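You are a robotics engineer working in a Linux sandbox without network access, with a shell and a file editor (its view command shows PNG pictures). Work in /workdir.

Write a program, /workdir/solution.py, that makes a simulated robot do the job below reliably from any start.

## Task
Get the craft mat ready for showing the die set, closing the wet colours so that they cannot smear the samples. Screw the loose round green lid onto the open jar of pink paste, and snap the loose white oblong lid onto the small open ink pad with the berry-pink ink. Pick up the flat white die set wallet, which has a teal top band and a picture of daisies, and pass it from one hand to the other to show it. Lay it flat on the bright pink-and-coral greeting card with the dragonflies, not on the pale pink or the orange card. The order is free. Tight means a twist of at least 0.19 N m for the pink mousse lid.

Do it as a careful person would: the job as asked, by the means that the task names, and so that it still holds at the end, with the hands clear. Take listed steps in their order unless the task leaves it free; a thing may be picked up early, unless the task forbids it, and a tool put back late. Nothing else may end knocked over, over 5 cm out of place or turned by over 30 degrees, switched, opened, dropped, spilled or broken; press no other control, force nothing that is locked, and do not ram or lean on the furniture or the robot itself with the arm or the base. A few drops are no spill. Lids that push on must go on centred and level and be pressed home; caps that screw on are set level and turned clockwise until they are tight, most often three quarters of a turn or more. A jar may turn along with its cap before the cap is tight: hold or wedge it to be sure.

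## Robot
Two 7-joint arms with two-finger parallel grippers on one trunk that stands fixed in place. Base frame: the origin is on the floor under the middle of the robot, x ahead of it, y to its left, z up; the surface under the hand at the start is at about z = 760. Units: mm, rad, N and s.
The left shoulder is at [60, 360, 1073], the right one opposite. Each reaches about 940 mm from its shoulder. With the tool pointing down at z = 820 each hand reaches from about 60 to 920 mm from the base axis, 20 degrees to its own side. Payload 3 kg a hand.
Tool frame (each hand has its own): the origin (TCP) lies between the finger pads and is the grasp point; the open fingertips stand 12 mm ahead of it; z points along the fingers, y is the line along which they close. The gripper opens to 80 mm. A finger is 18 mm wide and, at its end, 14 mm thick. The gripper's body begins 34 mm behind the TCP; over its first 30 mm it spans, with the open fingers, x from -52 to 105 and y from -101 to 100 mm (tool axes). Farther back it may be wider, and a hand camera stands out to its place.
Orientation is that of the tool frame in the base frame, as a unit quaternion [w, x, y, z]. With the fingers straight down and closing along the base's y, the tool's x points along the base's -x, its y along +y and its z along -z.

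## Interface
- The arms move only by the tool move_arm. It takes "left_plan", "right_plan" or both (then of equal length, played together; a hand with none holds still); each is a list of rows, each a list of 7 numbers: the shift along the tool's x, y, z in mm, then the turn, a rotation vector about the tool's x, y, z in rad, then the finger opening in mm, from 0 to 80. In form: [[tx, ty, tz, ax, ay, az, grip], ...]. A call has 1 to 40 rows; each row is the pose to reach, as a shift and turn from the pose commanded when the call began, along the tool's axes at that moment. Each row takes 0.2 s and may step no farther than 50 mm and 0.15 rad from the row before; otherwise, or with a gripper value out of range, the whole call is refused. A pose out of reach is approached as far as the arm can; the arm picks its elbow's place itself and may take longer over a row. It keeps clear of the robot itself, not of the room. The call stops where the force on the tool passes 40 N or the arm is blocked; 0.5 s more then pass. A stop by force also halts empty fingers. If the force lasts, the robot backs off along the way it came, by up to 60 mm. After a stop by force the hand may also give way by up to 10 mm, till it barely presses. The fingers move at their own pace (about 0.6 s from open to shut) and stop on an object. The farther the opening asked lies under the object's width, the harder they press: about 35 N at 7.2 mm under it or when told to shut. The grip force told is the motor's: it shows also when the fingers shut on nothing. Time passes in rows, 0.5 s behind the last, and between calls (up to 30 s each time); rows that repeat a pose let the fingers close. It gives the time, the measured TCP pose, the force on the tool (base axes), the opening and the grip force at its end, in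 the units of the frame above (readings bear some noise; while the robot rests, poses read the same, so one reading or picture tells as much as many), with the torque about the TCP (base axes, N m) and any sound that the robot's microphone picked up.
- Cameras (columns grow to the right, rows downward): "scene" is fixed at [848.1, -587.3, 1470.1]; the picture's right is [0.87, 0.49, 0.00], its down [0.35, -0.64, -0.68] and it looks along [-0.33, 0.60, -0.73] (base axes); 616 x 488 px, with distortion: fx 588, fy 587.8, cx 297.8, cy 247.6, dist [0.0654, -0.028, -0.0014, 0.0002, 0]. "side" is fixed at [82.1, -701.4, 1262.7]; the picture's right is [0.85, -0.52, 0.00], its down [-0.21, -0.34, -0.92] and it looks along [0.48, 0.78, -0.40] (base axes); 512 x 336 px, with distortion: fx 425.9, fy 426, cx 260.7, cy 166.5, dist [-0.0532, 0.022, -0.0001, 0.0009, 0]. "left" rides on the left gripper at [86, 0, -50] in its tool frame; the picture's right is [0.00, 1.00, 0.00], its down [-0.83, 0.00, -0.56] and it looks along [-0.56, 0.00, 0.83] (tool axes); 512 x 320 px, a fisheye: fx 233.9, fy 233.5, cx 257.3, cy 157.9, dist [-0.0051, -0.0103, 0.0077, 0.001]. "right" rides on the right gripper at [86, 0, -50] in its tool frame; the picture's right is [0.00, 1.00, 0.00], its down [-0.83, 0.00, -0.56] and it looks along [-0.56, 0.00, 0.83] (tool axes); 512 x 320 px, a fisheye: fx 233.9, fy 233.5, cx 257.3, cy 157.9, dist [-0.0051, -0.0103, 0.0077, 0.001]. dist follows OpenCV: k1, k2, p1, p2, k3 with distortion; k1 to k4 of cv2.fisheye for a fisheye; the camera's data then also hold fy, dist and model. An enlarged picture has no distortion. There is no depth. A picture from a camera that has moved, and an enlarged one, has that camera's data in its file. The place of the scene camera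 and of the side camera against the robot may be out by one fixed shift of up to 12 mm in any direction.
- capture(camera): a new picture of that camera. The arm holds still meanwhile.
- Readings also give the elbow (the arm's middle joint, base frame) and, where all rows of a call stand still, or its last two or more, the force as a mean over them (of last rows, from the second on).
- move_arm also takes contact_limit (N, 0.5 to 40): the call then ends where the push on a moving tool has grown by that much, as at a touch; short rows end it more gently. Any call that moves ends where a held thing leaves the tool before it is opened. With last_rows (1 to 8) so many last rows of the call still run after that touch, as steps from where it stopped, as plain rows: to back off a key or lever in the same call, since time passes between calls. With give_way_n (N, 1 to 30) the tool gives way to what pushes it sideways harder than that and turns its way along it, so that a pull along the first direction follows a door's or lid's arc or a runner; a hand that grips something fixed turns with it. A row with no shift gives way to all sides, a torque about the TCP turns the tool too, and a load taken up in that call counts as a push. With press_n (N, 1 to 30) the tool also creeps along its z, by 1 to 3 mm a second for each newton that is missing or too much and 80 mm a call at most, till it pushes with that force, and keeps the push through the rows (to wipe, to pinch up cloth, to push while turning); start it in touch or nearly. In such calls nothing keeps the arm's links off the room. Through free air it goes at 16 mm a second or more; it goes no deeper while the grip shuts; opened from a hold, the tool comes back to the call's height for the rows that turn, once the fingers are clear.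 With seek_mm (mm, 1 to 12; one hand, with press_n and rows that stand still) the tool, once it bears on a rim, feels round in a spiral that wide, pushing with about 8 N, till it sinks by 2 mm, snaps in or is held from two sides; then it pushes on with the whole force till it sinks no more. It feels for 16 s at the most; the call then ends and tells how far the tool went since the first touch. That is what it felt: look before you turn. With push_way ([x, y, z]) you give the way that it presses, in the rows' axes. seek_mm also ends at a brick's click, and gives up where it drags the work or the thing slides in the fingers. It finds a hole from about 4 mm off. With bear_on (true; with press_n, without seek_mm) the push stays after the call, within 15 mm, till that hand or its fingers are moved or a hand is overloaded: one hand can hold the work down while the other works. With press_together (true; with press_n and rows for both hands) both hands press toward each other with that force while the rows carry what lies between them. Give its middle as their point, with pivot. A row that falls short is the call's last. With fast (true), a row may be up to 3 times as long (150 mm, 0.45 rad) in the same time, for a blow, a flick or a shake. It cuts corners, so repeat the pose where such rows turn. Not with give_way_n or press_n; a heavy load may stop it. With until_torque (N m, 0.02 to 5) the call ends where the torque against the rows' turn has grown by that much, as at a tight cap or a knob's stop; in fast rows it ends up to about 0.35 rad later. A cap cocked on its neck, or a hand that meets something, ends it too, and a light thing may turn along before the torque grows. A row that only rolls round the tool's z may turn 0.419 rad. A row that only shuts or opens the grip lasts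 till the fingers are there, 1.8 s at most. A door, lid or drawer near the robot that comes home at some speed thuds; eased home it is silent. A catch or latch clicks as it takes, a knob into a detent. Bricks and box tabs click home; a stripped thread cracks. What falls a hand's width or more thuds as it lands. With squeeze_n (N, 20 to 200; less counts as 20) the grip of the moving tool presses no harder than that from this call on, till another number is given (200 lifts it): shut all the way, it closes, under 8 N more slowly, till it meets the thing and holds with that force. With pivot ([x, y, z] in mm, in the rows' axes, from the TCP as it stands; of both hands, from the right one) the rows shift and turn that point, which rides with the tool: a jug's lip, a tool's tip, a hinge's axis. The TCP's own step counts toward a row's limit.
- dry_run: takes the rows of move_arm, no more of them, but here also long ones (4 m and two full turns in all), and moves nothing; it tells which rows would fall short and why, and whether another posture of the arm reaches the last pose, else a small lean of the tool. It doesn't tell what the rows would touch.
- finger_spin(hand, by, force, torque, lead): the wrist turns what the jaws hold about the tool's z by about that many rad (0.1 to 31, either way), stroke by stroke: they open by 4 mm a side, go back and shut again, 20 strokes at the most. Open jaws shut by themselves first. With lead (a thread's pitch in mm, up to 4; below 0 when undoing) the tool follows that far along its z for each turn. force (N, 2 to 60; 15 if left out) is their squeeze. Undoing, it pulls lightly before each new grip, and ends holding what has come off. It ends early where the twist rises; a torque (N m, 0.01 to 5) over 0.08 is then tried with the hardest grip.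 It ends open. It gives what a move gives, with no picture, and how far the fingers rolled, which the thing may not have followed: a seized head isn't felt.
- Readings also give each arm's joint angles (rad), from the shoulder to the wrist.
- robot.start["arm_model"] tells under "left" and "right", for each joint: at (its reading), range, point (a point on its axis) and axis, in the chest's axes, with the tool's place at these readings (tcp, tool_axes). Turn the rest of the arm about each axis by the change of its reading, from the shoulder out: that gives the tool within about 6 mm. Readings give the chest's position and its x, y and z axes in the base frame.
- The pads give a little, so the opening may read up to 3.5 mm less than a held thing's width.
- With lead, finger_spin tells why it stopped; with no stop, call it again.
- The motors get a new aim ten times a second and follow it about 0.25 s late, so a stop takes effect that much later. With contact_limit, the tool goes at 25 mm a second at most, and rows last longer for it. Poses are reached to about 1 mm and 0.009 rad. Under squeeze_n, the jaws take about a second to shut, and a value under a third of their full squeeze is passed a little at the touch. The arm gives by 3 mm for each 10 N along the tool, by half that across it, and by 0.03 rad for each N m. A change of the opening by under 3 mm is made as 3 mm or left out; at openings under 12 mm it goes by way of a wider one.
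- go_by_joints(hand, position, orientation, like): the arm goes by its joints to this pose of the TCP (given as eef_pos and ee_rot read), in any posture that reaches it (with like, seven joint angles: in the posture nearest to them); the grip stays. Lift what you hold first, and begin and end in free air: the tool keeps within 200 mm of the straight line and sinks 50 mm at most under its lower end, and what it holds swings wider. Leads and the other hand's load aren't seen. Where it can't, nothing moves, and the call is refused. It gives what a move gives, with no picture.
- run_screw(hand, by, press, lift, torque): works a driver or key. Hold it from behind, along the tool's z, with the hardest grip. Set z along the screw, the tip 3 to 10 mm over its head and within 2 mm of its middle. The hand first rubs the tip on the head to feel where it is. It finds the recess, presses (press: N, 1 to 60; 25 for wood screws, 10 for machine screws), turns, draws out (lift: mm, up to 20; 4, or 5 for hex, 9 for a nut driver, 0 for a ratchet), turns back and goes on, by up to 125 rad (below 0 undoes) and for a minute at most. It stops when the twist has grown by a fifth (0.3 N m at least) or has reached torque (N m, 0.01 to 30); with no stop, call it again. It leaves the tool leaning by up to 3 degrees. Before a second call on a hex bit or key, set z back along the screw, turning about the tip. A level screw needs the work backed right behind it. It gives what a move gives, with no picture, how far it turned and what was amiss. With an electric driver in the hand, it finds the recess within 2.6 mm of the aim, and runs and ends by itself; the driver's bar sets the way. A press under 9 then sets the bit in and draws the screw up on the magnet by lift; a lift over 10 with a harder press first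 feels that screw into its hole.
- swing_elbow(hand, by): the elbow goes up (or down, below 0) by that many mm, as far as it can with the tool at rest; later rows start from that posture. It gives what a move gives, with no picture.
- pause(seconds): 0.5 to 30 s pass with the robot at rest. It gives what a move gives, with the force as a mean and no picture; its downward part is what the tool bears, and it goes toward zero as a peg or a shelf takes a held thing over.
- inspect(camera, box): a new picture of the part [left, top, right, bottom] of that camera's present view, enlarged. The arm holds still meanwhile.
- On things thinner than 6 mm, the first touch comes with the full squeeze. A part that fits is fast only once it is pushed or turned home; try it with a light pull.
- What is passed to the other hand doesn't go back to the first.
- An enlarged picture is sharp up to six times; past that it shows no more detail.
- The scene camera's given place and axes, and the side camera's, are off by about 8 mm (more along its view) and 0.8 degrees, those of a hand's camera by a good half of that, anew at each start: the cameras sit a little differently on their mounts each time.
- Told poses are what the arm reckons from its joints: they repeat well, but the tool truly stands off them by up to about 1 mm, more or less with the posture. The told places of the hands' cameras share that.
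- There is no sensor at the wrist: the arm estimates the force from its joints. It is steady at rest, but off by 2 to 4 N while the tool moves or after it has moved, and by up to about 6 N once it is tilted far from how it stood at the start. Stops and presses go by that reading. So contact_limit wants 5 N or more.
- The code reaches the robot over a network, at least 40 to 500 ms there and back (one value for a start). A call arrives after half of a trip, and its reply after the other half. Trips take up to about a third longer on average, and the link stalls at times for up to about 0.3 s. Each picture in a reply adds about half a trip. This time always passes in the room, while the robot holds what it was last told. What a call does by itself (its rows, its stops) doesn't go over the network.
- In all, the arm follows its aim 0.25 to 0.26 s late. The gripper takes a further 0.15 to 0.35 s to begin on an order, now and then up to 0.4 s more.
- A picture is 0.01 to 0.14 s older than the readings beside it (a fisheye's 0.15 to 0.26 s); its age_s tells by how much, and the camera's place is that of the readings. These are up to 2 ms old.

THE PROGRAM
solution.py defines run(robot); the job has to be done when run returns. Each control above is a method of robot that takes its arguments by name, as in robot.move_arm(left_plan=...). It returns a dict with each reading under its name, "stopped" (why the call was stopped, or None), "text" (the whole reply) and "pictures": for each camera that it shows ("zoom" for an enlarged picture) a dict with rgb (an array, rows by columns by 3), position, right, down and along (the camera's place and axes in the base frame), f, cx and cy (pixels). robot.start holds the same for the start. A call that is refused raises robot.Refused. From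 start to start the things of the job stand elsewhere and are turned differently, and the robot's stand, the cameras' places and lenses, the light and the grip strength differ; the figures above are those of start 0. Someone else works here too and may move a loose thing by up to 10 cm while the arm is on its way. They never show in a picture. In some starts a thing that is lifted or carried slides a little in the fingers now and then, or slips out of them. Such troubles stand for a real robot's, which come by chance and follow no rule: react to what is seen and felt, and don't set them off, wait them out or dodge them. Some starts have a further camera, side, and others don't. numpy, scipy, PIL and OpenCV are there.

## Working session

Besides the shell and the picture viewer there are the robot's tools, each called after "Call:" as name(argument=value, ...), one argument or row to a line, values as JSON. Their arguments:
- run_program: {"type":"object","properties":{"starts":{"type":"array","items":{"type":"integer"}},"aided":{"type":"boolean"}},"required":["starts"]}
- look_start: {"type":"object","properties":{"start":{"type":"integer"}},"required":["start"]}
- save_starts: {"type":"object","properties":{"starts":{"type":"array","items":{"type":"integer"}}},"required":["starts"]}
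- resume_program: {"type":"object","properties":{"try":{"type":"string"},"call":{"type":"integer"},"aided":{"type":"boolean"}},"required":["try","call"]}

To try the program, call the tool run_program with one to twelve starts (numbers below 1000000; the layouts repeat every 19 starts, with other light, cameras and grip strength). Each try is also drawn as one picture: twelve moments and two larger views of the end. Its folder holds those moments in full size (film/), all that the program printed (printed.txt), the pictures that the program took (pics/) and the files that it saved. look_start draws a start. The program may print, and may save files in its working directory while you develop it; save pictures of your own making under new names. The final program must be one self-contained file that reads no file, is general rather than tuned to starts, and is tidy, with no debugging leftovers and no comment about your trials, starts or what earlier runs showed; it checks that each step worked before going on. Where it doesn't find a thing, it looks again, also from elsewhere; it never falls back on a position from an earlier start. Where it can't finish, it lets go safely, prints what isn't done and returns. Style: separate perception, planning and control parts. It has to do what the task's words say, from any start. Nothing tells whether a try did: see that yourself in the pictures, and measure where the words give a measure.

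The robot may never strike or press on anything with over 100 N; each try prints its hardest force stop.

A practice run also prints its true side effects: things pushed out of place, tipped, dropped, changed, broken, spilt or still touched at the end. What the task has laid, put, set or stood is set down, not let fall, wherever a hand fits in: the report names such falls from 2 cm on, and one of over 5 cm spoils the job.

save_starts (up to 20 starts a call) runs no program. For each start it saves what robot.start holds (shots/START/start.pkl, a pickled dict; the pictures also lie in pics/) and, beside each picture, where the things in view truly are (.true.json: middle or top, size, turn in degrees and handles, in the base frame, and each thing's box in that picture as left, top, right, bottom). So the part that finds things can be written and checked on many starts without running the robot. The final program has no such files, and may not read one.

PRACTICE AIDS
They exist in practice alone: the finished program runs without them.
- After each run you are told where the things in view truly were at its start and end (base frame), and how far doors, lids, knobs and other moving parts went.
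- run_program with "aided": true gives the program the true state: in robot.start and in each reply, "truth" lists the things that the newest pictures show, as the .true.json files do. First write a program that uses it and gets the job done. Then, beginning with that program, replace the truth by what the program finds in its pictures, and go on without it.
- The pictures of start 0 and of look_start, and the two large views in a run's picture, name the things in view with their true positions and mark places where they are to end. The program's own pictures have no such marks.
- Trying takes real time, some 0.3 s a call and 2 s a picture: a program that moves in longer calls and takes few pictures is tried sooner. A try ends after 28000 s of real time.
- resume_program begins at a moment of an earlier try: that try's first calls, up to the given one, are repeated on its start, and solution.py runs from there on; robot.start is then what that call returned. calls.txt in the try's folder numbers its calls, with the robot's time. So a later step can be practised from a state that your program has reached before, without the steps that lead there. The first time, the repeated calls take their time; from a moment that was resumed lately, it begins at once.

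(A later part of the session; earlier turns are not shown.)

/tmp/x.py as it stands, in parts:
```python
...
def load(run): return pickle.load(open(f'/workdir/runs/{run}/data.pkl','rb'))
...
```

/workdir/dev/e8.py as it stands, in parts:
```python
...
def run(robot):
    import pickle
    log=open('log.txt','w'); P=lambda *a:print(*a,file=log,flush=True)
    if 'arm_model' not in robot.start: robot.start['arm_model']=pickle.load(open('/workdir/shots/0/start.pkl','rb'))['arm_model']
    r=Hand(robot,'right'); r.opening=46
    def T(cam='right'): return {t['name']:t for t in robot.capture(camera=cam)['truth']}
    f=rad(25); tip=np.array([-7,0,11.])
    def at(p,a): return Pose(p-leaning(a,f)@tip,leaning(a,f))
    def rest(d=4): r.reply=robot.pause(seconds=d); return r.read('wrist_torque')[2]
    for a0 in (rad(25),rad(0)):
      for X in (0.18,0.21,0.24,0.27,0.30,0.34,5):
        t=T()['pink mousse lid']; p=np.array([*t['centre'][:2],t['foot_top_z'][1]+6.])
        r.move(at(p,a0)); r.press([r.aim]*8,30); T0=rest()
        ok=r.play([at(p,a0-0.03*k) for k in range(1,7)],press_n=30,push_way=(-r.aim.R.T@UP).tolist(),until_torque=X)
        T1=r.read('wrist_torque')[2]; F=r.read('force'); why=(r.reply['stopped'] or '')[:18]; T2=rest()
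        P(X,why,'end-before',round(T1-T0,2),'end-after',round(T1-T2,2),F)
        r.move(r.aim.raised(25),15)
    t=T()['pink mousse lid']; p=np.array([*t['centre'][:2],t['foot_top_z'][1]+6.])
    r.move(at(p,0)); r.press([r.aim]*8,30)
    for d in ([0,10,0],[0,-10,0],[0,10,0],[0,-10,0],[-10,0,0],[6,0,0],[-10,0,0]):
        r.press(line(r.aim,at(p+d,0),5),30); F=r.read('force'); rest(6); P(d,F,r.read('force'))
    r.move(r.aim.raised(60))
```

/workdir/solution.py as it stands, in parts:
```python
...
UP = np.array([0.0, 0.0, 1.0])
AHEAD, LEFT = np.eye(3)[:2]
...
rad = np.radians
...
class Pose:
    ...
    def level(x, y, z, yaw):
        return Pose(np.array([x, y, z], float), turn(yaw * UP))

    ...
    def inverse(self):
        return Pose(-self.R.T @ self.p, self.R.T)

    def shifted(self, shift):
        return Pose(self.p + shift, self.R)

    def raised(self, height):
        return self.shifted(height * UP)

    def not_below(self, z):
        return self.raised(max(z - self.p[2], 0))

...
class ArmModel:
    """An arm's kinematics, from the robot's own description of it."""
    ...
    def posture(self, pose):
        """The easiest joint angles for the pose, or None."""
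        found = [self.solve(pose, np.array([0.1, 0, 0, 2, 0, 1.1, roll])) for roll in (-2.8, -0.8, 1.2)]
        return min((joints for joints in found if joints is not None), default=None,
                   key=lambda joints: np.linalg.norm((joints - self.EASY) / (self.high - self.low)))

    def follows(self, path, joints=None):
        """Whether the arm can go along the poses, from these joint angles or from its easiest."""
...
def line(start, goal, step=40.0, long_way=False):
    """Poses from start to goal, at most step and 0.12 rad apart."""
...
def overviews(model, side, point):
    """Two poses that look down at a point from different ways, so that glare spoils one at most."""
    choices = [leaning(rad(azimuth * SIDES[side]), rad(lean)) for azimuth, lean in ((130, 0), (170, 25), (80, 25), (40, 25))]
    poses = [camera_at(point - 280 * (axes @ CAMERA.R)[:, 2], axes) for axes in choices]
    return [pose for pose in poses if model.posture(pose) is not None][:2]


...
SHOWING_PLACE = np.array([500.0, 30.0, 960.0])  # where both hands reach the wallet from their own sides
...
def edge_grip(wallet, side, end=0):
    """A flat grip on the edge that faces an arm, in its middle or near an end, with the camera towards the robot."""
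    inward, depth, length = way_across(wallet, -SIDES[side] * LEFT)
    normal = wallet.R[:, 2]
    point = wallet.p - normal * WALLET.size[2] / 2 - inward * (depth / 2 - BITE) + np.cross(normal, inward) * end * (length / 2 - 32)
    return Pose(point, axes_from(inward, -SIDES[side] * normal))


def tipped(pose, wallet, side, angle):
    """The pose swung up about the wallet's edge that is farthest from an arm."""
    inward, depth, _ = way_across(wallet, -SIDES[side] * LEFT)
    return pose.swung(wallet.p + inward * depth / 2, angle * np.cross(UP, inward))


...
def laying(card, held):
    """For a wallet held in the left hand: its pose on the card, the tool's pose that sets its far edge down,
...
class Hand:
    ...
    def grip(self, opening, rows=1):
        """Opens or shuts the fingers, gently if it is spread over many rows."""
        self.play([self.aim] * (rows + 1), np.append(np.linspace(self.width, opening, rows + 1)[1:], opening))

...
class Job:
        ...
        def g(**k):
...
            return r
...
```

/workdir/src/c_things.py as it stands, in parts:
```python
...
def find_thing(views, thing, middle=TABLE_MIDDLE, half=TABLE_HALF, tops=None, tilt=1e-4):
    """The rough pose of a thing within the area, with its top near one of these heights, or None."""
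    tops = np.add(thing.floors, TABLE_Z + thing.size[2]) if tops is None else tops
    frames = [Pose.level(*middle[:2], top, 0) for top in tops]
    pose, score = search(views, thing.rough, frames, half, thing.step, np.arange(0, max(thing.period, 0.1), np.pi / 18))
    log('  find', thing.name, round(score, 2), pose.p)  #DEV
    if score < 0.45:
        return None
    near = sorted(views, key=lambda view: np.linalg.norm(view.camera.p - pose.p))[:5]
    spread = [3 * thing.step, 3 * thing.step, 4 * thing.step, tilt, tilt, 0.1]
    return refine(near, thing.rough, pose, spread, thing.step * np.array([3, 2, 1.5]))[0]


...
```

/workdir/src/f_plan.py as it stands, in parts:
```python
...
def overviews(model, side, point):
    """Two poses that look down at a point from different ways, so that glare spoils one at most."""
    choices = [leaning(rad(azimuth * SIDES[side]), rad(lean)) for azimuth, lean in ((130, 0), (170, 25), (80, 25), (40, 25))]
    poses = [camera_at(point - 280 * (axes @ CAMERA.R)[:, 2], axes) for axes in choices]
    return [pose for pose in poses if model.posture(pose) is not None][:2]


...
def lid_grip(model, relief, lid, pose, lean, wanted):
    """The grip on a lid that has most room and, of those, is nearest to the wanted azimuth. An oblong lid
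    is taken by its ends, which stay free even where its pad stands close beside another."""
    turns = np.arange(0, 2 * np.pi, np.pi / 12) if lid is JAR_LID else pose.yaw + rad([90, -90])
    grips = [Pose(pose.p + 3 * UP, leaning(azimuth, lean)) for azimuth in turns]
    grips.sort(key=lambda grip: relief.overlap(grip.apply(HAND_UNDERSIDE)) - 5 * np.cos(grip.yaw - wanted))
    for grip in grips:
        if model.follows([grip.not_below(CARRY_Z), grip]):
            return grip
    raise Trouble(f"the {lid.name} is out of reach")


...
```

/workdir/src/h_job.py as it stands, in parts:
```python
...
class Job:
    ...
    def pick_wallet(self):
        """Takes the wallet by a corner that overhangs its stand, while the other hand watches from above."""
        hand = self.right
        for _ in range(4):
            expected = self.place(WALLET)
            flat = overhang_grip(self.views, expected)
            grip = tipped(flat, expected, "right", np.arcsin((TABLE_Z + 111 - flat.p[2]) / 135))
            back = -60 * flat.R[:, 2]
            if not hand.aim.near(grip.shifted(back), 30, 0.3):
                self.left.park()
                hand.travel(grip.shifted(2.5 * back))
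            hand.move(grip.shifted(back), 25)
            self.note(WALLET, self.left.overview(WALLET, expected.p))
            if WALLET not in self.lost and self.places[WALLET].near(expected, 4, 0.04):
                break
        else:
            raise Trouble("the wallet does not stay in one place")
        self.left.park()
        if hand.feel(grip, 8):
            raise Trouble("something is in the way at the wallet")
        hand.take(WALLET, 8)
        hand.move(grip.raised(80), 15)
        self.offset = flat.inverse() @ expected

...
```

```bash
    def show_wallet(self):
        self.place(CARD)
        if not self.left.load:
            if not self.right.load:
                self.pick_wallet()
            self.pass_wallet()
        self.lay_wallet()
        wallet = self.left.overview(WALLET, self.places[WALLET].p, 0.05)
        self.note(WALLET, wallet)
        log('LAID', wallet, self.places[CARD])  #DEV
        if wallet is None or not wallet.near(self.places[CARD], 25) or wallet.tilt > rad(7):
            raise Trouble("the wallet does not lie flat on the card")

    # ---- After a trouble ----

    def recover(self):
        """Notices what has slipped out of a hand, and gets the empty hands open and clear."""
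        for hand in (self.right, self.left):
            hand.wait(1)
            slipped = hand.load if hand.load and not hand.holds(hand.load) else None
            if slipped or not hand.load:
                hand.release()
                hand.move(hand.aim.shifted(-40 * hand.aim.R[:, 2]), 15)
                hand.move(hand.aim.not_below(TRAVEL_Z))
            if slipped:
                self.look_around(hand, slipped)

    def let_go(self):
        """Sets down what is still held."""
        hand = self.right
        if hand.load:
            hand.approach(hand.source.raised(20))
            hand.feel(hand.source, 6)
            hand.release(6)
        if self.left.load:
            nominal = Pose.level(0, 0, 0, 0)
            self.set_wallet_down(self.places[CARD], edge_grip(nominal, "left").inverse() @ nominal)
        self.recover()


def attempt(robot, action):
    """Does an action. Returns what went wrong, or None."""
    try:
        action()
    except (Trouble, robot.Refused) as trouble:
        log('TROUBLE', action.__name__, trouble)  #DEV
        return str(trouble)
    return None


def run(robot):
    log_start(robot)  #DEV
    job = Job(robot)
    steps = {"snapping the lid on the ink pad": job.close_ink_pad,
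             "screwing the lid tight on the jar": job.close_jar,
             "showing the wallet and laying it on the card": job.show_wallet}
    for name, step in steps.items():
        for _ in range(ATTEMPTS):
            trouble = attempt(robot, step)
            if trouble is None:
                break
            attempt(robot, job.recover)
        else:
            attempt(robot, job.let_go)
            print(f"Not done: {name} ({trouble}).")
    for hand in (job.left, job.right):
        attempt(robot, hand.park)
    log_end(robot)  #DEV
E
cat > dev/log.py <<'E'


# ---- development logging ----
import pickle, time
np.set_printoptions(precision=2, suppress=True, linewidth=250)
_LOG = dict(file=None, truth={}, time=0, n=0, pics=[])
_NAMES = {'white lid': 'pink dye pad lid', 'open ink pad': 'pink dye ink pad', 'green lid': 'pink mousse lid', 'open jar': 'pink mousse jar', 'wallet': 'die set wallet', 'dragonfly card': 'dragonfly greeting card'}
Pose.__repr__ = lambda s: f"<{s.p.round(1)} yaw {np.degrees(s.yaw):.1f} tilt {np.degrees(s.tilt):.1f}>"
def log(*a, truth=None):
    if _LOG['file'] is None: return
    t = _LOG['truth'].get(_NAMES[truth.name]) if truth else None
    print(f"{_LOG['n']:3d} {_LOG['time']:6.1f}", *a, *(['| true', t['centre'], t['yaw'], t['tilt'], t.get('foot_top_z')] if t else []), file=_LOG['file'], flush=True)
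def log_call(hand, goal, options):
    r = hand.reply; m = goal.inverse() @ hand.tcp
    extra = [x for x in r['text'].split('\n') if not x.startswith(('left_', 'right_', 'time', 'chest')) and x.strip()]
    o = options if isinstance(options, str) else ','.join(f'{k}={v}' for k, v in options.items() if k != 'push_way')
    log('    .', hand.side[0], hand.tcp, 'miss', round(np.linalg.norm(m.p), 1), round(np.linalg.norm(turn_vector(m.R)), 3), 'w', hand.width, hand.read('finger_force'), 'F', hand.read('force'), o, 'STOP' if r['stopped'] else '', ' / '.join(extra)[:260])
def log_start(robot):
    _LOG['file'] = open('log.txt', 'w'); _LOG['t0'] = time.time()
    def wrap(name):
        f = getattr(robot, name)
        def g(**k):
            _LOG['n'] += 1
            r = f(**k); _LOG['time'] = r.get('time', _LOG['time'])
            if name in ('capture', 'inspect'):
                _LOG['pics'].append((_LOG['n'], name, k, r['pictures'], r.get('truth')))
                for t in r.get('truth') or []: _LOG['truth'][t['name']] = t
            return r
        setattr(robot, name, g)
    for n in ('move_arm', 'capture', 'inspect', 'go_by_joints', 'pause'): wrap(n)
def log_end(robot):
    log('END', round(time.time() - _LOG['t0']))
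    pickle.dump(_LOG['pics'], open('pics.pkl', 'wb'))
E
cat > dev/build.sh <<'E'
#!/bin/bash
# dev build (with logging) unless called with "final"
cd /workdir
if [ "$1" = final ]; then cat src/*.py | grep -v '#DEV$' > solution.py; else cat src/*.py dev/log.py > solution.py; fi
python3 -c "import ast;ast.parse(open('solution.py').read())" && python3 -B -c "import solution"
E
bash dev/build.sh; wc -l solution.py
cat > dev/c13.py <<'E'
import sys; sys.path.insert(0,'/workdir')
from solution import *
import solution
exec(open('/workdir/dev/data.py').read())
M=pickle.load(open('/workdir/dev/mounts.pkl','rb'))
solution._LOG['file']=sys.stdout
for run in RUNS[:6]:
    D=load(run); V=[]
    for h in ('right','left'): V+=[View(d['pic'],80,*M[run,h]) for d in get(D,'survey',h)]
    t=time.time(); R=Relief(V); t1=time.time()-t
    pl={th:find_thing(V,th) for th in THINGS}; R.add(WALLET,pl[WALLET]); print('times',t1,time.time()-t)
    c=pl[INK_PAD].p+[17,-37,0]; print('coral:'); find_thing(V,PAD_LID,c,10,[784])
    z=get(D,'pad')[0]; find_thing([View(z['pic'],67,*M[run,'right'])],PAD_LID,c,10,[784])
    m=ArmModel(D[0]['start'],'right'); t=time.time(); az,le=jar_stance(m,pl[JAR])
    print(np.degrees([az,le]), lid_grip(m,R,JAR_LID,pl[JAR_LID],le,az), lid_grip(m,R,PAD_LID,pl[PAD_LID],0,-1.1),overhang_grip(V,pl[WALLET]),time.time()-t)
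E
python3 dev/c13.py 2>&1 | cut -c1-200
```

```text
1277 solution.py
  0    0.0   find white lid 0.84 [ 450.89 -120.31  775.  ]
  0    0.0   find open ink pad 0.96 [ 588.81 -107.19  776.  ]
  0    0.0   find green lid 0.89 [449.76   0.36 776.5 ]
  0    0.0   find open jar 0.88 [ 830.32 -167.44  799.  ]
  0    0.0   find wallet 0.86 [416.62 184.33 829.  ]
  0    0.0   find dragonfly card 0.88 [694.58 149.12 768.  ]
times 3.413360357284546 19.68816900253296
coral:
  0    0.0   find white lid 0.49 [ 578.72 -119.14  784.  ]
  0    0.0   find white lid 0.26 [ 605.12 -144.34  784.  ]
  0    0.0   room [np.float64(0.0), np.float64(1.0)]
[39.05 25.  ] <[449.9   0.2 774.1] yaw 45.0 tilt 155.0> <[ 450.6 -120.4  774.2] yaw 90.4 tilt 180.0> <[342.3 120.6 847.8] yaw 179.9 tilt 90.0> 0.04523968696594238
  0    0.0   find white lid 0.83 [500.09 -71.11 775.  ]
  0    0.0   find open ink pad 0.96 [638.01 -57.99 776.  ]
  0    0.0   find green lid 0.92 [498.6  49.2 776.5]
  0    0.0   find open jar 0.8 [ 887.36 -105.44  799.  ]
  0    0.0   find wallet 0.85 [462.34 230.05 849.  ]
  0    0.0   find dragonfly card 0.89 [745.67 200.2  768.  ]
times 3.510221004486084 20.201738834381104
coral:
  0    0.0   find white lid 0.4 [628.15 -69.44 784.  ]
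  0    0.0   find white lid 0.33 [654.55 -94.64 784.  ]
  0    0.0   room [np.float64(0.06611570247933884), np.float64(1.0)]
[42.07 30.  ] <[499.5  48.9 776.1] yaw 45.0 tilt 150.0> <[499.4 -70.2 774.2] yaw -89.5 tilt 180.0> <[393.4 168.4 848.6] yaw -180.0 tilt 90.0> 0.12458920478820801
  0    0.0   find white lid 0.87 [ 400.49 -169.51  775.  ]
  0    0.0   find open ink pad 0.96 [ 539.61 -157.59  776.  ]
  0    0.0   find green lid 0.93 [399.6  -51.12 776.5 ]
  0    0.0   find open jar 0.91 [ 785.68 -203.4   799.  ]
  0    0.0   find wallet 0.87 [365.81 128.45 849.  ]
  0    0.0   find dragonfly card 0.89 [647.76  98.04 768.  ]
times 3.5037851333618164 20.317732572555542
coral:
  0    0.0   find white lid 0.43 [ 528.58 -169.64  784.  ]
  0    0.0   find white lid 0.33 [ 553.78 -194.84  784.  ]
  0    0.0   room [np.float64(0.0), np.float64(1.0)]
[22.23 25.  ] <[400.1 -51.  776.5] yaw 45.0 tilt 155.0> <[ 400.5 -170.5  773.9] yaw -90.3 tilt 180.0> <[293.8  67.6 849.2] yaw -179.9 tilt 90.0> 0.06711816787719727
  0    0.0   find white lid 0.88 [ 400.49 -168.31  775.  ]
  0    0.0   find open ink pad 0.96 [ 539.61 -156.39  776.  ]
  0    0.0   find green lid 0.92 [399.6 -49.8 776.5]
  0    0.0   find open jar 0.9 [ 770.8  -223.24  799.  ]
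  0    0.0   find wallet 0.86 [365.81 128.45 849.  ]
  0    0.0   find dragonfly card 0.89 [647.76  98.04 768.  ]
times 3.3134477138519287 20.09944224357605
coral:
  0    0.0   find white lid 0.44 [ 528.34 -168.33  784.  ]
  0    0.0   find white lid 0.33 [ 554.74 -193.53  784.  ]
  0    0.0   room [np.float64(0.0), np.float64(1.0)]
[20.85 25.  ] <[399.9 -49.4 775.8] yaw 45.0 tilt 155.0> <[ 400.  -169.2  774. ] yaw -90.1 tilt 180.0> <[293.7  69.8 848.9] yaw -179.9 tilt 90.0> 0.05863332748413086
  0    0.0   find white lid 0.83 [ 450.89 -120.31  775.  ]
  0    0.0   find open ink pad 0.96 [ 590.01 -108.39  776.  ]
  0    0.0   find green lid 0.9 [449.76  -0.96 776.5 ]
  0    0.0   find open jar 0.86 [852.64 -83.12 799.  ]
  0    0.0   find wallet 0.87 [416.62 179.25 849.  ]
  0    0.0   find dragonfly card 0.88 [698.84 149.12 768.  ]
times 3.3448832035064697 19.440841913223267
coral:
  0    0.0   find white lid 0.44 [ 579.22 -119.81  784.  ]
  0    0.0   find white lid 0.24 [ 605.62 -145.01  784.  ]
  0    0.0   room [np.float64(0.0), np.float64(1.0)]
[44.26 25.  ] <[450.7  -1.  775.2] yaw 45.0 tilt 155.0> <[ 450.9 -120.6  773.6] yaw -90.2 tilt 180.0> <[344.2 118.9 848.6] yaw 180.0 tilt 90.0> 0.034857749938964844
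  0    0.0   find white lid 0.83 [ 449.69 -121.51  775.  ]
  0    0.0   find open ink pad 0.96 [ 588.81 -108.39  776.  ]
  0    0.0   find green lid 0.91 [449.76  -0.96 776.5 ]
  0    0.0   find open jar 0.89 [816.68 -81.88 799.  ]
  0    0.0   find wallet 0.86 [416.62 179.25 849.  ]
  0    0.0   find dragonfly card 0.89 [694.58 149.12 768.  ]
times 3.1096982955932617 18.832645893096924
coral:
  0    0.0   find white lid 0.41 [ 577.97 -119.93  784.  ]
  0    0.0   find white lid 0.24 [ 604.37 -145.13  784.  ]
  0    0.0   room [np.float64(0.0), np.float64(1.0)]
[45.17 25.  ] <[449.7  -1.6 775.7] yaw 45.0 tilt 155.0> <[ 449.6 -121.2  774.5] yaw -90.0 tilt 180.0> <[344.5 118.  848.1] yaw 180.0 tilt 90.0> 0.03622293472290039
```

```bash
cd /workdir && sed -i 's/if score < 0.45:/if score < 0.55:/' src/c_things.py && sed -i 's/- 5 \* np.cos(grip.yaw - wanted))/- 12 * np.cos(grip.yaw - wanted))/' src/f_plan.py && bash dev/build.sh
```

```text
(no output)
```

Call:
run_program(
  starts=[57],
  aided=true,
)

```text
start 57: the program ran to its end; ended at 329 s after 218 calls; force stops 0; side effects: none; picture: runs/013_start57/film.png
truly, at the start (base frame, mm): pink mousse jar middle [786.0, -202.0, 784.0], turned 152.0 degrees; pink dye ink pad middle [539.0, -157.0, 773.0], turned -66.0 degrees; die set wallet middle [362.0, 130.0, 848.0], turned -90.0 degrees; dragonfly greeting card middle [646.0, 99.0, 769.0], turned -85.0 degrees; die wallet cover middle [362.0, 130.0, 850.0], turned to -0.0 degrees (shut 0.0, open 178.0); wooden card rack middle [390.0, 130.0, 803.0], turned -90.0 degrees; dragonfly greeting card front middle [646.0, 99.0, 771.0], turned to -0.0 degrees (shut 0.0, open 178.0); glass craft mat middle [645.0, 47.0, 763.0],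 turned -90.0 degrees; orange card flap middle [585.0, -25.0, 768.0], turned to -0.0 degrees (shut 0.0, open 178.0); orange greeting card middle [627.0, -38.0, 767.0], turned -111.0 degrees; flower folder flap middle [639.0, 254.0, 774.0], turned to -0.0 degrees (shut 0.0, open 178.0); flower embossing folder middle [639.0, 254.0, 772.0], turned -68.0 degrees; yellow blending tool middle [510.0, -305.0, 796.0], turned -90.0 degrees; pink blending tool middle [580.0, -305.0, 796.0], turned -90.0 degrees; yellow pigment pad lid middle [669.0, -168.0, 815.0], turned -119.0 degrees; coral dye pad lid middle [556.0, -194.0, 778.0], turned -66.0 degrees
truly, at the end (base frame, mm): pink mousse jar middle [786.0, -202.0, 784.0], turned 112.0 degrees; pink dye ink pad middle [541.0, -155.0, 773.0], turned -66.0 degrees; die set wallet middle [362.0, 130.0, 848.0], turned -90.0 degrees; dragonfly greeting card middle [646.0, 99.0, 769.0], turned -85.0 degrees; wooden stamp middle [485.0, -405.0, 772.0], turned -82.0 degrees; yellow blending tool middle [510.0, -305.0, 796.0], turned -90.0 degrees; wooden stamp middle [550.0, -390.0, 772.0], turned -96.0 degrees; pink blending tool middle [580.0, -305.0, 796.0], turned -90.0 degrees; peach card blank front middle [560.0, 515.0, 764.0], turned to 2.4 degrees (shut 0.0, open 178.0); peach card blank middle [560.0, 515.0, 760.0], turned -92.0 degrees; cream card panel middle [545.0, -535.0, 760.0], turned -87.0 degrees; die wallet cover middle [362.0, 130.0, 850.0], turned to -0.0 degrees (shut 0.0, open 178.0); leaf folder flap middle [607.0, 289.0, 769.0], turned to -0.0 degrees (shut 0.0, open 178.0); leaf embossing folder middle [607.0, 289.0, 767.0], turned -59.0 degrees; white blending tool middle [650.0, -302.0, 796.0],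 turned -90.0 degrees; coral dye pad lid middle [556.0, -194.0, 778.0], turned -66.0 degrees
truly, parts that move: die wallet cover turns from 0 (shut) to 178 (open) degrees: -0 at the start, -0 to -0 on the way, -0 at the end; dragonfly greeting card front turns from 0 (shut) to 178 (open) degrees: -0 at the start, -0 to -0 on the way, -0 at the end; orange card flap turns from 0 (shut) to 178 (open) degrees: -0 at the start, -0 to -0 on the way, -0 at the end; flower folder flap turns from 0 (shut) to 178 (open) degrees: -0 at the start, -0 to -0 on the way, -0 at the end; leaf folder flap turns from 0 (shut) to 178 (open) degrees: -0 at the start, -0 to -0 on the way, -0 at the end; punch lever turns from 0 (shut) to 15 (open) degrees: -0 at the start, -0 to -0 on the way, -0 at the end; pale pink greeting card front turns from 0 (shut) to 178 (open) degrees: -0 at the start, -0 to -0 on the way, -0 at the end; peach card blank front turns from 0 (shut) to 178 (open) degrees: 2.4 at the start, 2.4 to 2.4 on the way, 2.4 at the end
Not done: showing the wallet and laying it on the card (the right arm cannot reach its goal).
```

```bash
cd /workdir && grep -v " joints " runs/013_start57/log.txt | cut -c1-210 | sed -n '1,75p'; echo ...; grep -E "LID|TROUBLE" runs/013_start57/log.txt | cut -c1-150; grep -A22 -m1 room runs/013_start57/log.txt | cut -c1-300
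```

```text
 12   15.3 mount left [-1.4   0.03 -3.72 -2.84  1.23 -8.54] [1.02 1.   0.98]
 25   32.3 mount right [ 9.08  3.43 -5.23 -3.92  1.47 -3.5 ] [0.99 1.   0.99]
 25   32.3   find white lid 0.85 [ 400.49 -168.31  775.  ]
 25   32.3   find wallet 0.87 [365.81 128.45 849.  ]
 25   32.3   find dragonfly card 0.88 [647.76  98.04 768.  ]
 25   32.3   find green lid 0.92 [399.6 -49.8 776.5]
 25   32.3   find open jar 0.89 [ 785.68 -202.16  799.  ]
 25   32.3   find open ink pad 0.96 [ 539.61 -156.39  776.  ]
 28   58.8   find white lid 0.93 [ 399.82 -169.12  771.19]
 29   58.8   measure white lid 1.0 <[ 400.1 -169.1  771.7] yaw -0.0 tilt 0.1> | true [400.0, -170.0, 766.0] -90.0 0 [760.0, 772.0]
 37   69.1   find open ink pad 0.95 [ 539.08 -155.07  774.02]
 38   69.1   measure open ink pad 1.0 <[ 538.9 -156.4  778.5] yaw 24.0 tilt 0.0> | true [539.0, -157.0, 773.0] -66.0 0 [766.0, 779.0]
 39   69.1   find white lid 0.78 [ 519.69 -113.51  840.1 ]
 40   69.1   measure white lid 1.0 <[ 516.9 -106.5  835.3] yaw 23.7 tilt 0.3> | true [517.0, -107.0, 830.0] -66.0 0 [824.0, 836.0]
 43   74.9 TOUCH white lid True [0.55 0.25 0.52]
 49   82.7   find white lid 0.89 [ 541.4  -155.11  784.53]
 50   82.7   measure white lid 1.0 <[ 540.7 -154.8  784.3] yaw 23.7 tilt 0.2> | true [541.0, -155.0, 778.0] -66.0 0 [772.0, 784.0]
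 54   90.4   find green lid 0.96 [400.74 -48.56 773.01]
 55   90.4   measure green lid 0.99 <[400.5 -49.9 773.2] yaw 0.0 tilt 0.1> | true [400.0, -50.0, 767.0] -90.0 0 [760.0, 773.0]
 63  102.1   find open jar 0.92 [ 787.52 -201.94  794.31]
 64  102.1   measure open jar 0.87 <[ 786.1 -202.7  801.9] yaw 0.2 tilt 0.0> | true [786.0, -202.0, 784.0] 152.0 0 [766.0, 802.0]
 65  102.1   find green lid 0.78 [ 738.34 -221.52  861.1 ]
 66  102.1   measure green lid 0.97 <[ 737.  -221.5  859.9] yaw 148.0 tilt 0.6> | true [736.0, -221.0, 853.0] -122.0 0 [846.0, 860.0]
 69  108.0 TOUCH green lid True [ 0.24  0.09 -0.17]
 77  118.5   find green lid 0.92 [ 787.06 -204.31  808.65]
 78  118.5   measure green lid 1.0 <[ 787.  -204.7  808.5] yaw 94.2 tilt 0.4> | true [787.0, -204.0, 802.0] -176.0 0 [795.0, 809.0]
 78  118.5 LID [ 0.91 -2.06  6.59] twist 0.0
 92  141.1   find green lid 0.95 [ 787.98 -202.41  808.49]
 93  141.1   measure green lid 0.99 <[ 787.7 -202.9  808.2] yaw 39.2 tilt 0.3> | true [787.0, -203.0, 802.0] 129.0 0 [795.0, 808.0]
 93  141.1 LID [ 1.67 -0.26  6.29] twist 0.04999999999999999
106  163.5   find green lid 0.92 [ 788.74 -201.93  808.19]
107  163.5   measure green lid 0.99 <[ 787.6 -202.7  807.5] yaw 164.7 tilt 0.1> | true [787.0, -203.0, 801.0] 75.0 0 [794.0, 808.0]
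107  163.5 LID [ 1.56 -0.01  5.62] twist -0.010000000000000009
119  184.4   find green lid 0.95 [ 787.3  -201.68  807.52]
120  184.4   measure green lid 0.99 <[ 786.7 -202.5  807.3] yaw 110.1 tilt 0.4> | true [786.0, -202.0, 801.0] 20.0 0 [794.0, 807.0]
120  184.4 LID [0.65 0.13 5.39] twist 0.010000000000000002
132  205.9   find green lid 0.92 [ 789.03 -202.86  807.29]
133  205.9   measure green lid 0.99 <[ 787.7 -202.9  806.6] yaw 55.4 tilt 0.4> | true [787.0, -203.0, 800.0] -35.0 0 [793.0, 807.0]
133  205.9 LID [ 1.63 -0.24  4.68] twist -0.039999999999999994
146  228.1   find green lid 0.93 [ 788.69 -203.23  806.58]
147  228.1   measure green lid 0.99 <[ 788.3 -203.   806.3] yaw 0.8 tilt 0.1> | true [788.0, -203.0, 800.0] -89.0 0 [793.0, 806.0]
147  228.1 LID [ 2.26 -0.3   4.45] twist 0.0
159  250.2   find green lid 0.93 [ 788.   -200.65  806.35]
160  250.2   measure green lid 0.99 <[ 786.8 -201.4  805.8] yaw 126.6 tilt 0.3> | true [787.0, -201.0, 799.0] -143.0 0 [793.0, 806.0]
160  250.2 LID [0.71 1.3  3.85] twist 0.15
174  272.5   find green lid 0.93 [ 786.45 -201.69  805.75]
175  272.5   measure green lid 0.99 <[ 786.7 -201.8  805.7] yaw 113.5 tilt 0.4> | true [786.0, -202.0, 799.0] -157.0 0 [793.0, 806.0]
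175  272.5 LID [0.61 0.84 3.83] twist 0.25
175  272.5   room [np.float64(0.049586776859504134), np.float64(1.0)]
176  274.4 TROUBLE show_wallet the right arm cannot reach its goal
182  281.9   room [np.float64(0.049586776859504134), np.float64(1.0)]
183  282.9 TROUBLE show_wallet the right arm cannot reach its goal
189  290.4   room [np.float64(0.049586776859504134), np.float64(1.0)]
190  291.3 TROUBLE show_wallet the right arm cannot reach its goal
196  298.9   room [np.float64(0.049586776859504134), np.float64(1.0)]
197  299.8 TROUBLE show_wallet the right arm cannot reach its goal
203  307.3   room [np.float64(0.049586776859504134), np.float64(1.0)]
204  308.3 TROUBLE show_wallet the right arm cannot reach its goal
218  329.4 END 250
...
 78  118.5 LID [ 0.91 -2.06  6.59] twist 0.0
 93  141.1 LID [ 1.67 -0.26  6.29] twist 0.04999999999999999
107  163.5 LID [ 1.56 -0.01  5.62] twist -0.010000000000000009
120  184.4 LID [0.65 0.13 5.39] twist 0.010000000000000002
133  205.9 LID [ 1.63 -0.24  4.68] twist -0.039999999999999994
147  228.1 LID [ 2.26 -0.3   4.45] twist 0.0
160  250.2 LID [0.71 1.3  3.85] twist 0.15
175  272.5 LID [0.61 0.84 3.83] twist 0.25
176  274.4 TROUBLE show_wallet the right arm cannot reach its goal
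183  282.9 TROUBLE show_wallet the right arm cannot reach its goal
190  291.3 TROUBLE show_wallet the right arm cannot reach its goal
197  299.8 TROUBLE show_wallet the right arm cannot reach its goal
204  308.3 TROUBLE show_wallet the right arm cannot reach its goal
175  272.5   room [np.float64(0.049586776859504134), np.float64(1.0)]
176  274.4     . r <[ 786.4 -201.7 1010.5] yaw 22.4 tilt 154.8> miss 0.7 0.007 w 79.8 0.1 F [ 1.3  0.  -0.8]   right joints allow a turn about the tool's z of: [5.934, -0.873]
176  274.4 TROUBLE show_wallet the right arm cannot reach its goal
178  277.0     . r <[ 786.6 -201.7 1010.6] yaw 22.3 tilt 154.8> miss 0.7 0.005 w 79.8 0.1 F [ 1.5 -0.3 -1.3]   right joints allow a turn about the tool's z of: [5.934, -0.873]
179  278.2     . r <[ 770.6 -207.4 1045.8] yaw 22.3 tilt 154.8> miss 0.8 0.006 w 79.8 0.1 F [ 1.2  0.7 -2.2]   right joints allow a turn about the tool's z of: [5.934, -0.873]
181  280.7     . l <[ 399.9  420.2 1059.8] yaw -179.8 tilt 179.8> miss 0.3 0.006 w 80.0 0.0 F [-1.2  1.6  0.5]   left joints allow a turn about the tool's z of: [4.363, -3.142]
182  281.9     . l <[ 399.8  420.2 1100.5] yaw -179.8 tilt 179.7> miss 0.6 0.006 w 80.0 0.1 F [-1.2  2.   0.4]   left joints allow a turn about the tool's z of: [4.538, -3.316]
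182  281.9   room [np.float64(0.049586776859504134), np.float64(1.0)]
183  282.9     . l <[ 400.1  420.4 1059.9] yaw -179.8 tilt 179.6> miss 0.4 0.007 w 80.0 0.0 F [-2.8  1.4  1.2] joints  
183  282.9 TROUBLE show_wallet the right arm cannot reach its goal
185  285.5     . r <[ 770.7 -207.3 1046.2] yaw 22.3 tilt 154.8> miss 0.6 0.005 w 79.8 0.1 F [ 1.1  0.9 -1.9]   right joints allow a turn about the tool's z of: [5.934, -0.873]
186  286.6     . r <[ 755.2 -214.4 1082.4] yaw 22.3 tilt 154.8> miss 0.4 0.005 w 79.8 0.1 F [ 1.4  0.8 -1.3]   right joints allow a turn about the tool's z of: [5.934, -0.349]
188  289.2     . l <[ 400.2  420.5 1060.3] yaw -179.8 tilt 179.8> miss 0.6 0.006 w 80.0 0.2 F [-2.9  1.1  0.8]   left joints allow a turn about the tool's z of: [4.363, -3.142]
189  290.4     . l <[ 399.9  420.1 1100.5] yaw -179.8 tilt 179.8> miss 0.5 0.006 w 80.0 0.1 F [-0.6  0.9 -0.8]   left joints allow a turn about the tool's z of: [4.538, -3.316]
189  290.4   room [np.float64(0.049586776859504134), np.float64(1.0)]
190  291.3     . l <[ 400.2  419.7 1059.9] yaw -179.8 tilt 179.6> miss 0.4 0.007 w 80.0 0.0 F [-1.8 -1.   1.4] joints  
190  291.3 TROUBLE show_wallet the right arm cannot reach its goal
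192  293.9     . r <[ 755.2 -214.4 1082.7] yaw 22.3 tilt 154.8> miss 0.4 0.005 w 79.8 0.0 F [ 1.1  0.2 -1.2]   right joints allow a turn about the tool's z of: [5.934, -0.349]
193  295.1     . r <[ 739.5 -220.9 1118.7] yaw 22.3 tilt 154.8> miss 0.5 0.005 w 79.8 0.1 F [ 1.6  1.1 -2.8]   right joints allow a turn about the tool's z of: [5.585, -0.349]
195  297.7     . l <[ 400.4  419.9 1059.9] yaw -179.8 tilt 179.8> miss 0.4 0.006 w 80.0 0.0 F [-1.5 -0.9  1.2]   left joints allow a turn about the tool's z of: [4.363, -3.142]
196  298.9     . l <[ 400.3  420.1 1100.7] yaw -179.8 tilt 179.8> miss 0.8 0.006 w 80.0 0.1 F [ 1.1 -0.2 -1. ]   left joints allow a turn about the tool's z of: [4.538, -3.316]
196  298.9   room [np.float64(0.049586776859504134), np.float64(1.0)]
197  299.8     . l <[ 400.1  419.8 1059.6] yaw -179.8 tilt 179.6> miss 0.5 0.007 w 80.0 0.0 F [ 0.   0.5 -0.2] joints  
```

```bash
cd /workdir && cat > dev/c14.py <<'E'
import sys; sys.path.insert(0,'/workdir')
from solution import *
S=pickle.load(open('/workdir/shots/0/start.pkl','rb')); m=ArmModel(S,'right'); ml=ArmModel(S,'left')
for c in [(362,130),(362,180),(412,130),(412,230),(462,230),(330,80)]:
    w=Pose.level(*c,851,0); flat=edge_grip(w,'right',1); grip=tipped(flat,w,'right',np.arcsin(22/135))
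    print(c,grip, m.posture(grip))
    for back,out in ((60,0),(60,50),(100,60)):
        p=grip.shifted(-back*LEFT+out*AHEAD).not_below(1010); q=m.posture(p); pre=grip.shifted(-60*LEFT)
        print('   ',back,out,q,q is not None and m.follows(line(p,pre)+line(pre,grip)+line(grip,grip.raised(80)),q))
w=Pose.level(*SHOWING_PLACE,0); g=edge_grip(w,'left'); print(ml.posture(g),ml.posture(g.shifted(120*LEFT+100*UP)))
held=g.inverse()@w
for c in [(646,99),(746,199),(646,149),(800,100),(560,100)]:
    wl,st,path=laying(Pose.level(*c,771,rad(5)),held); print(st,path[11],ml.follows(line(g,st.raised(70))+[st]+path,ml.posture(g)),overviews(ml,'left',wl.p))
print(overviews(m,'right',w.p),overviews(ml,'left',w.p),overviews(ml,'left',np.array([362,130,851.])))
E
python3 -B dev/c14.py
```

```text
(362, 130) <[291.5  70.5 871.2] yaw 180.0 tilt 99.4> [ 0.43  0.32  0.37  2.64  2.33  1.18 -1.5 ]
    60 0 [ 0.56 -0.31  0.19  2.88  2.17  1.09 -1.07] True
    60 50 [ 0.38 -0.19  0.26  2.76  2.06  1.14 -1.05] True
    100 60 [ 0.32 -0.23  0.19  2.81  1.94  1.2  -1.03] True
(362, 180) <[291.5 120.5 871.2] yaw 180.0 tilt 99.4> [ 0.48  0.39  0.42  2.52  2.41  1.11 -1.51]
    60 0 [ 0.49 -0.21  0.38  2.76  2.29  1.05 -1.09] True
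    60 50 [ 0.44 -0.1   0.32  2.66  2.17  1.06 -1.07] True
    100 60 [ 0.39 -0.15  0.26  2.72  2.07  1.13 -1.05] True
(412, 130) <[341.5  70.5 871.2] yaw 180.0 tilt 99.4> [ 0.38  0.37  0.34  2.54  2.22  1.16 -1.44]
    60 0 [ 0.38 -0.19  0.26  2.76  2.06  1.14 -1.05] True
    60 50 [ 0.35 -0.08  0.21  2.64  1.97  1.15 -1.03] True
    100 60 [ 0.29 -0.11  0.15  2.67  1.86  1.21 -1.01] True
(412, 230) <[341.5 170.5 871.2] yaw 180.0 tilt 99.4> [ 0.52  0.5   0.39  2.29  2.35  1.01 -1.44]
    60 0 [ 0.49 -0.    0.37  2.53  2.25  0.98 -1.1 ] True
    60 50 [ 0.45  0.09  0.32  2.43  2.14  0.99 -1.06] True
    100 60 [ 0.41  0.04  0.27  2.5   2.06  1.05 -1.04] True
(462, 230) <[391.5 170.5 871.2] yaw 180.0 tilt 99.4> [ 0.45  0.56  0.39  2.19  2.24  0.97 -1.38]
    60 0 [ 0.45  0.09  0.32  2.43  2.14  0.99 -1.06] True
    60 50 [ 0.41  0.18  0.3   2.31  2.04  0.99 -1.01] True
    100 60 [ 0.36  0.14  0.25  2.37  1.97  1.06 -1.  ] True
(330, 80) <[259.5  20.5 871.2] yaw 180.0 tilt 99.4> [ 0.41  0.23  0.34  2.81  2.31  1.27 -1.54]
    60 0 [ 1.65 -0.84 -1.02  2.97  2.02  0.48 -1.4 ] True
    60 50 [ 0.47 -0.36  0.09  2.93  1.98  1.17 -1.03] True
    100 60 [ 0.38 -0.4   0.01  2.97  1.82  1.23 -1.01] True
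[ 0.08  0.3   0.07  2.41  1.7   1.49 -1.14] [-0.03  0.04 -0.12  2.46  1.45  1.66 -0.93]
<[643.  133.7 855.2] yaw -175.0 tilt 127.0> <[642.9 134.4 812.4] yaw -175.0 tilt 150.0> True [<[600.6 153.1 957.1] yaw 130.0 tilt 180.0>, <[658.8  96.7 969.9] yaw 170.0 tilt 155.0>]
<[743.  233.7 855.2] yaw -175.0 tilt 127.0> <[742.9 234.4 812.4] yaw -175.0 tilt 150.0> True [<[700.6 253.1 957.1] yaw 130.0 tilt 180.0>, <[743.7 186.2 969.9] yaw 80.0 tilt 155.0>]
<[643.  183.7 855.2] yaw -175.0 tilt 127.0> <[642.9 184.4 812.4] yaw -175.0 tilt 150.0> True [<[600.6 203.1 957.1] yaw 130.0 tilt 180.0>, <[658.8 146.7 969.9] yaw 170.0 tilt 155.0>]
<[797.  134.7 855.2] yaw -175.0 tilt 127.0> <[796.9 135.4 812.4] yaw -175.0 tilt 150.0> True [<[754.6 154.1 957.1] yaw 130.0 tilt 180.0>, <[790.   91.6 969.9] yaw 40.0 tilt 155.0>]
<[557.  134.7 855.2] yaw -175.0 tilt 127.0> <[556.9 135.4 812.4] yaw -175.0 tilt 150.0> True [<[514.6 154.1 957.1] yaw 130.0 tilt 180.0>, <[572.8  97.7 969.9] yaw 170.0 tilt 155.0>]
[<[ 454.6  -24.1 1142.1] yaw -130.0 tilt 180.0>, <[ 512.8   32.3 1154.9] yaw -170.0 tilt 155.0>] [<[ 454.6   84.1 1142.1] yaw 130.0 tilt 180.0>, <[ 512.8   27.7 1154.9] yaw 170.0 tilt 155.0>] [<[ 316.6  184.1 1033.1] yaw 130.0 tilt 180.0>, <[ 374.8  127.7 1045.9] yaw 170.0 tilt 155.0>]
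```

```bash
cd /workdir && sed -i 's/hand.travel(grip.shifted(2.5 \* back))/hand.travel(grip.shifted(back + 50 * AHEAD))/' src/h_job.py && sed -i 's/poses = \[camera_at(point - 280 \* (axes @ CAMERA.R)\[:, 2\], axes) for axes in choices\]/poses = [camera_at(point - 280 * (axes @ CAMERA.R)[:, 2], axes).not_below(TRAVEL_Z) for axes in choices]/' src/f_plan.py && sed -i "s/if not x.startswith(('left_', 'right_', 'time', 'chest')) and x.strip()/if not x.startswith(('left_', 'right_', 'time', 'chest')) and x.strip() and 'joints allow' not in x/" dev/log.py && bash dev/build.sh
```

```text
(no output)
```

Call:
run_program(
  starts=[72],
  aided=true,
)

```text
start 72: the program ran to its end; ended at 369 s after 200 calls; force stops 0; side effects: none; picture: runs/014_start72/film.png
truly, at the start (base frame, mm): pink mousse jar middle [889.0, -105.0, 784.0], turned 56.0 degrees; pink dye ink pad middle [639.0, -57.0, 773.0], turned -66.0 degrees; die set wallet middle [463.0, 230.0, 848.0], turned -90.0 degrees; dragonfly greeting card middle [747.0, 199.0, 769.0], turned -85.0 degrees; die wallet cover middle [463.0, 230.0, 850.0], turned to -0.0 degrees (shut 0.0, open 178.0); wooden card rack middle [490.0, 230.0, 803.0], turned -90.0 degrees; yellow blending tool middle [610.0, -205.0, 796.0], turned -90.0 degrees; pink blending tool middle [680.0, -205.0, 796.0], turned -90.0 degrees; wooden stamp middle [585.0, -305.0, 772.0], turned -82.0 degrees; wooden stamp middle [650.0, -290.0, 772.0], turned -96.0 degrees; white blending tool middle [750.0, -202.0, 796.0], turned -90.0 degrees; coral dye pad lid middle [656.0, -94.0, 778.0], turned -66.0 degrees; coral dye ink pad middle [656.0, -94.0, 773.0], turned -66.0 degrees; punch lever middle [799.0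, -290.0, 807.0], turned to -0.0 degrees (shut 0.0, open 15.0); leaf folder flap middle [707.0, 389.0, 769.0], turned to -0.0 degrees (shut 0.0, open 178.0); pink dye pad lid middle [500.0, -70.0, 766.0], turned -90.0 degrees
truly, at the end (base frame, mm): pink mousse jar middle [890.0, -104.0, 784.0], turned 23.0 degrees; pink dye ink pad middle [642.0, -55.0, 773.0], turned -66.0 degrees; die set wallet middle [746.0, 191.0, 775.0], turned -86.0 degrees; dragonfly greeting card middle [746.0, 199.0, 770.0], turned -84.0 degrees; wooden card rack middle [490.0, 230.0, 803.0], turned -90.0 degrees; wooden stamp middle [585.0, -305.0, 772.0], turned -82.0 degrees; blue cleaning cloth middle [408.0, -642.0, 761.0], its own corners [[301.0, -545.0, 761.0], [309.0, -743.0, 761.0], [508.0, -735.0, 761.0], [500.0, -538.0, 761.0]], 100% lying open; cream card panel middle [645.0, -435.0, 760.0], turned -87.0 degrees; wooden stamp middle [650.0, -290.0, 772.0], turned -96.0 degrees; yellow blending tool middle [610.0, -205.0, 796.0], turned -90.0 degrees; white card blank front middle [635.0, -610.0, 764.0], turned to 2.4 degrees (shut 0.0, open 178.0); leaf folder flap middle [707.0, 389.0, 769.0], turned to -0.0 degrees (shut 0.0, open 178.0); white card blank middle [635.0, -610.0, 760.0], turned -92.0 degrees; leaf embossing folder middle [707.0, 389.0, 767.0], turned -59.0 degrees; peach card blank front middle [660.0, 615.0, 764.0], turned to 2.4 degrees (shut 0.0, open 178.0); peach card blank middle [660.0, 615.0, 760.0], turned -92.0 degrees
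truly, parts that move: die wallet cover turns from 0 (shut) to 178 (open) degrees: -0 at the start, -0 to -0 on the way, -0 at the end; punch lever turns from 0 (shut) to 15 (open) degrees: -0 at the start, -0 to -0 on the way, -0 at the end; leaf folder flap turns from 0 (shut) to 178 (open) degrees: -0 at the start, -0 to -0 on the way, -0 at the end; flower folder flap turns from 0 (shut) to 178 (open) degrees: -0 at the start, -0 to -0 on the way, -0 at the end; dragonfly greeting card front turns from 0 (shut) to 178 (open) degrees: -0 at the start, -0 to -0 on the way, -0 at the end; orange card flap turns from 0 (shut) to 178 (open) degrees: -0 at the start, -0 to -0 on the way, -0 at the end; white card blank front turns from 0 (shut) to 178 (open) degrees: 2.4 at the start, 2.4 to 2.4 on the way, 2.4 at the end; pale pink greeting card front turns from 0 (shut) to 178 (open) degrees: -0 at the start, -0 to -0 on the way, -0 at the end
```

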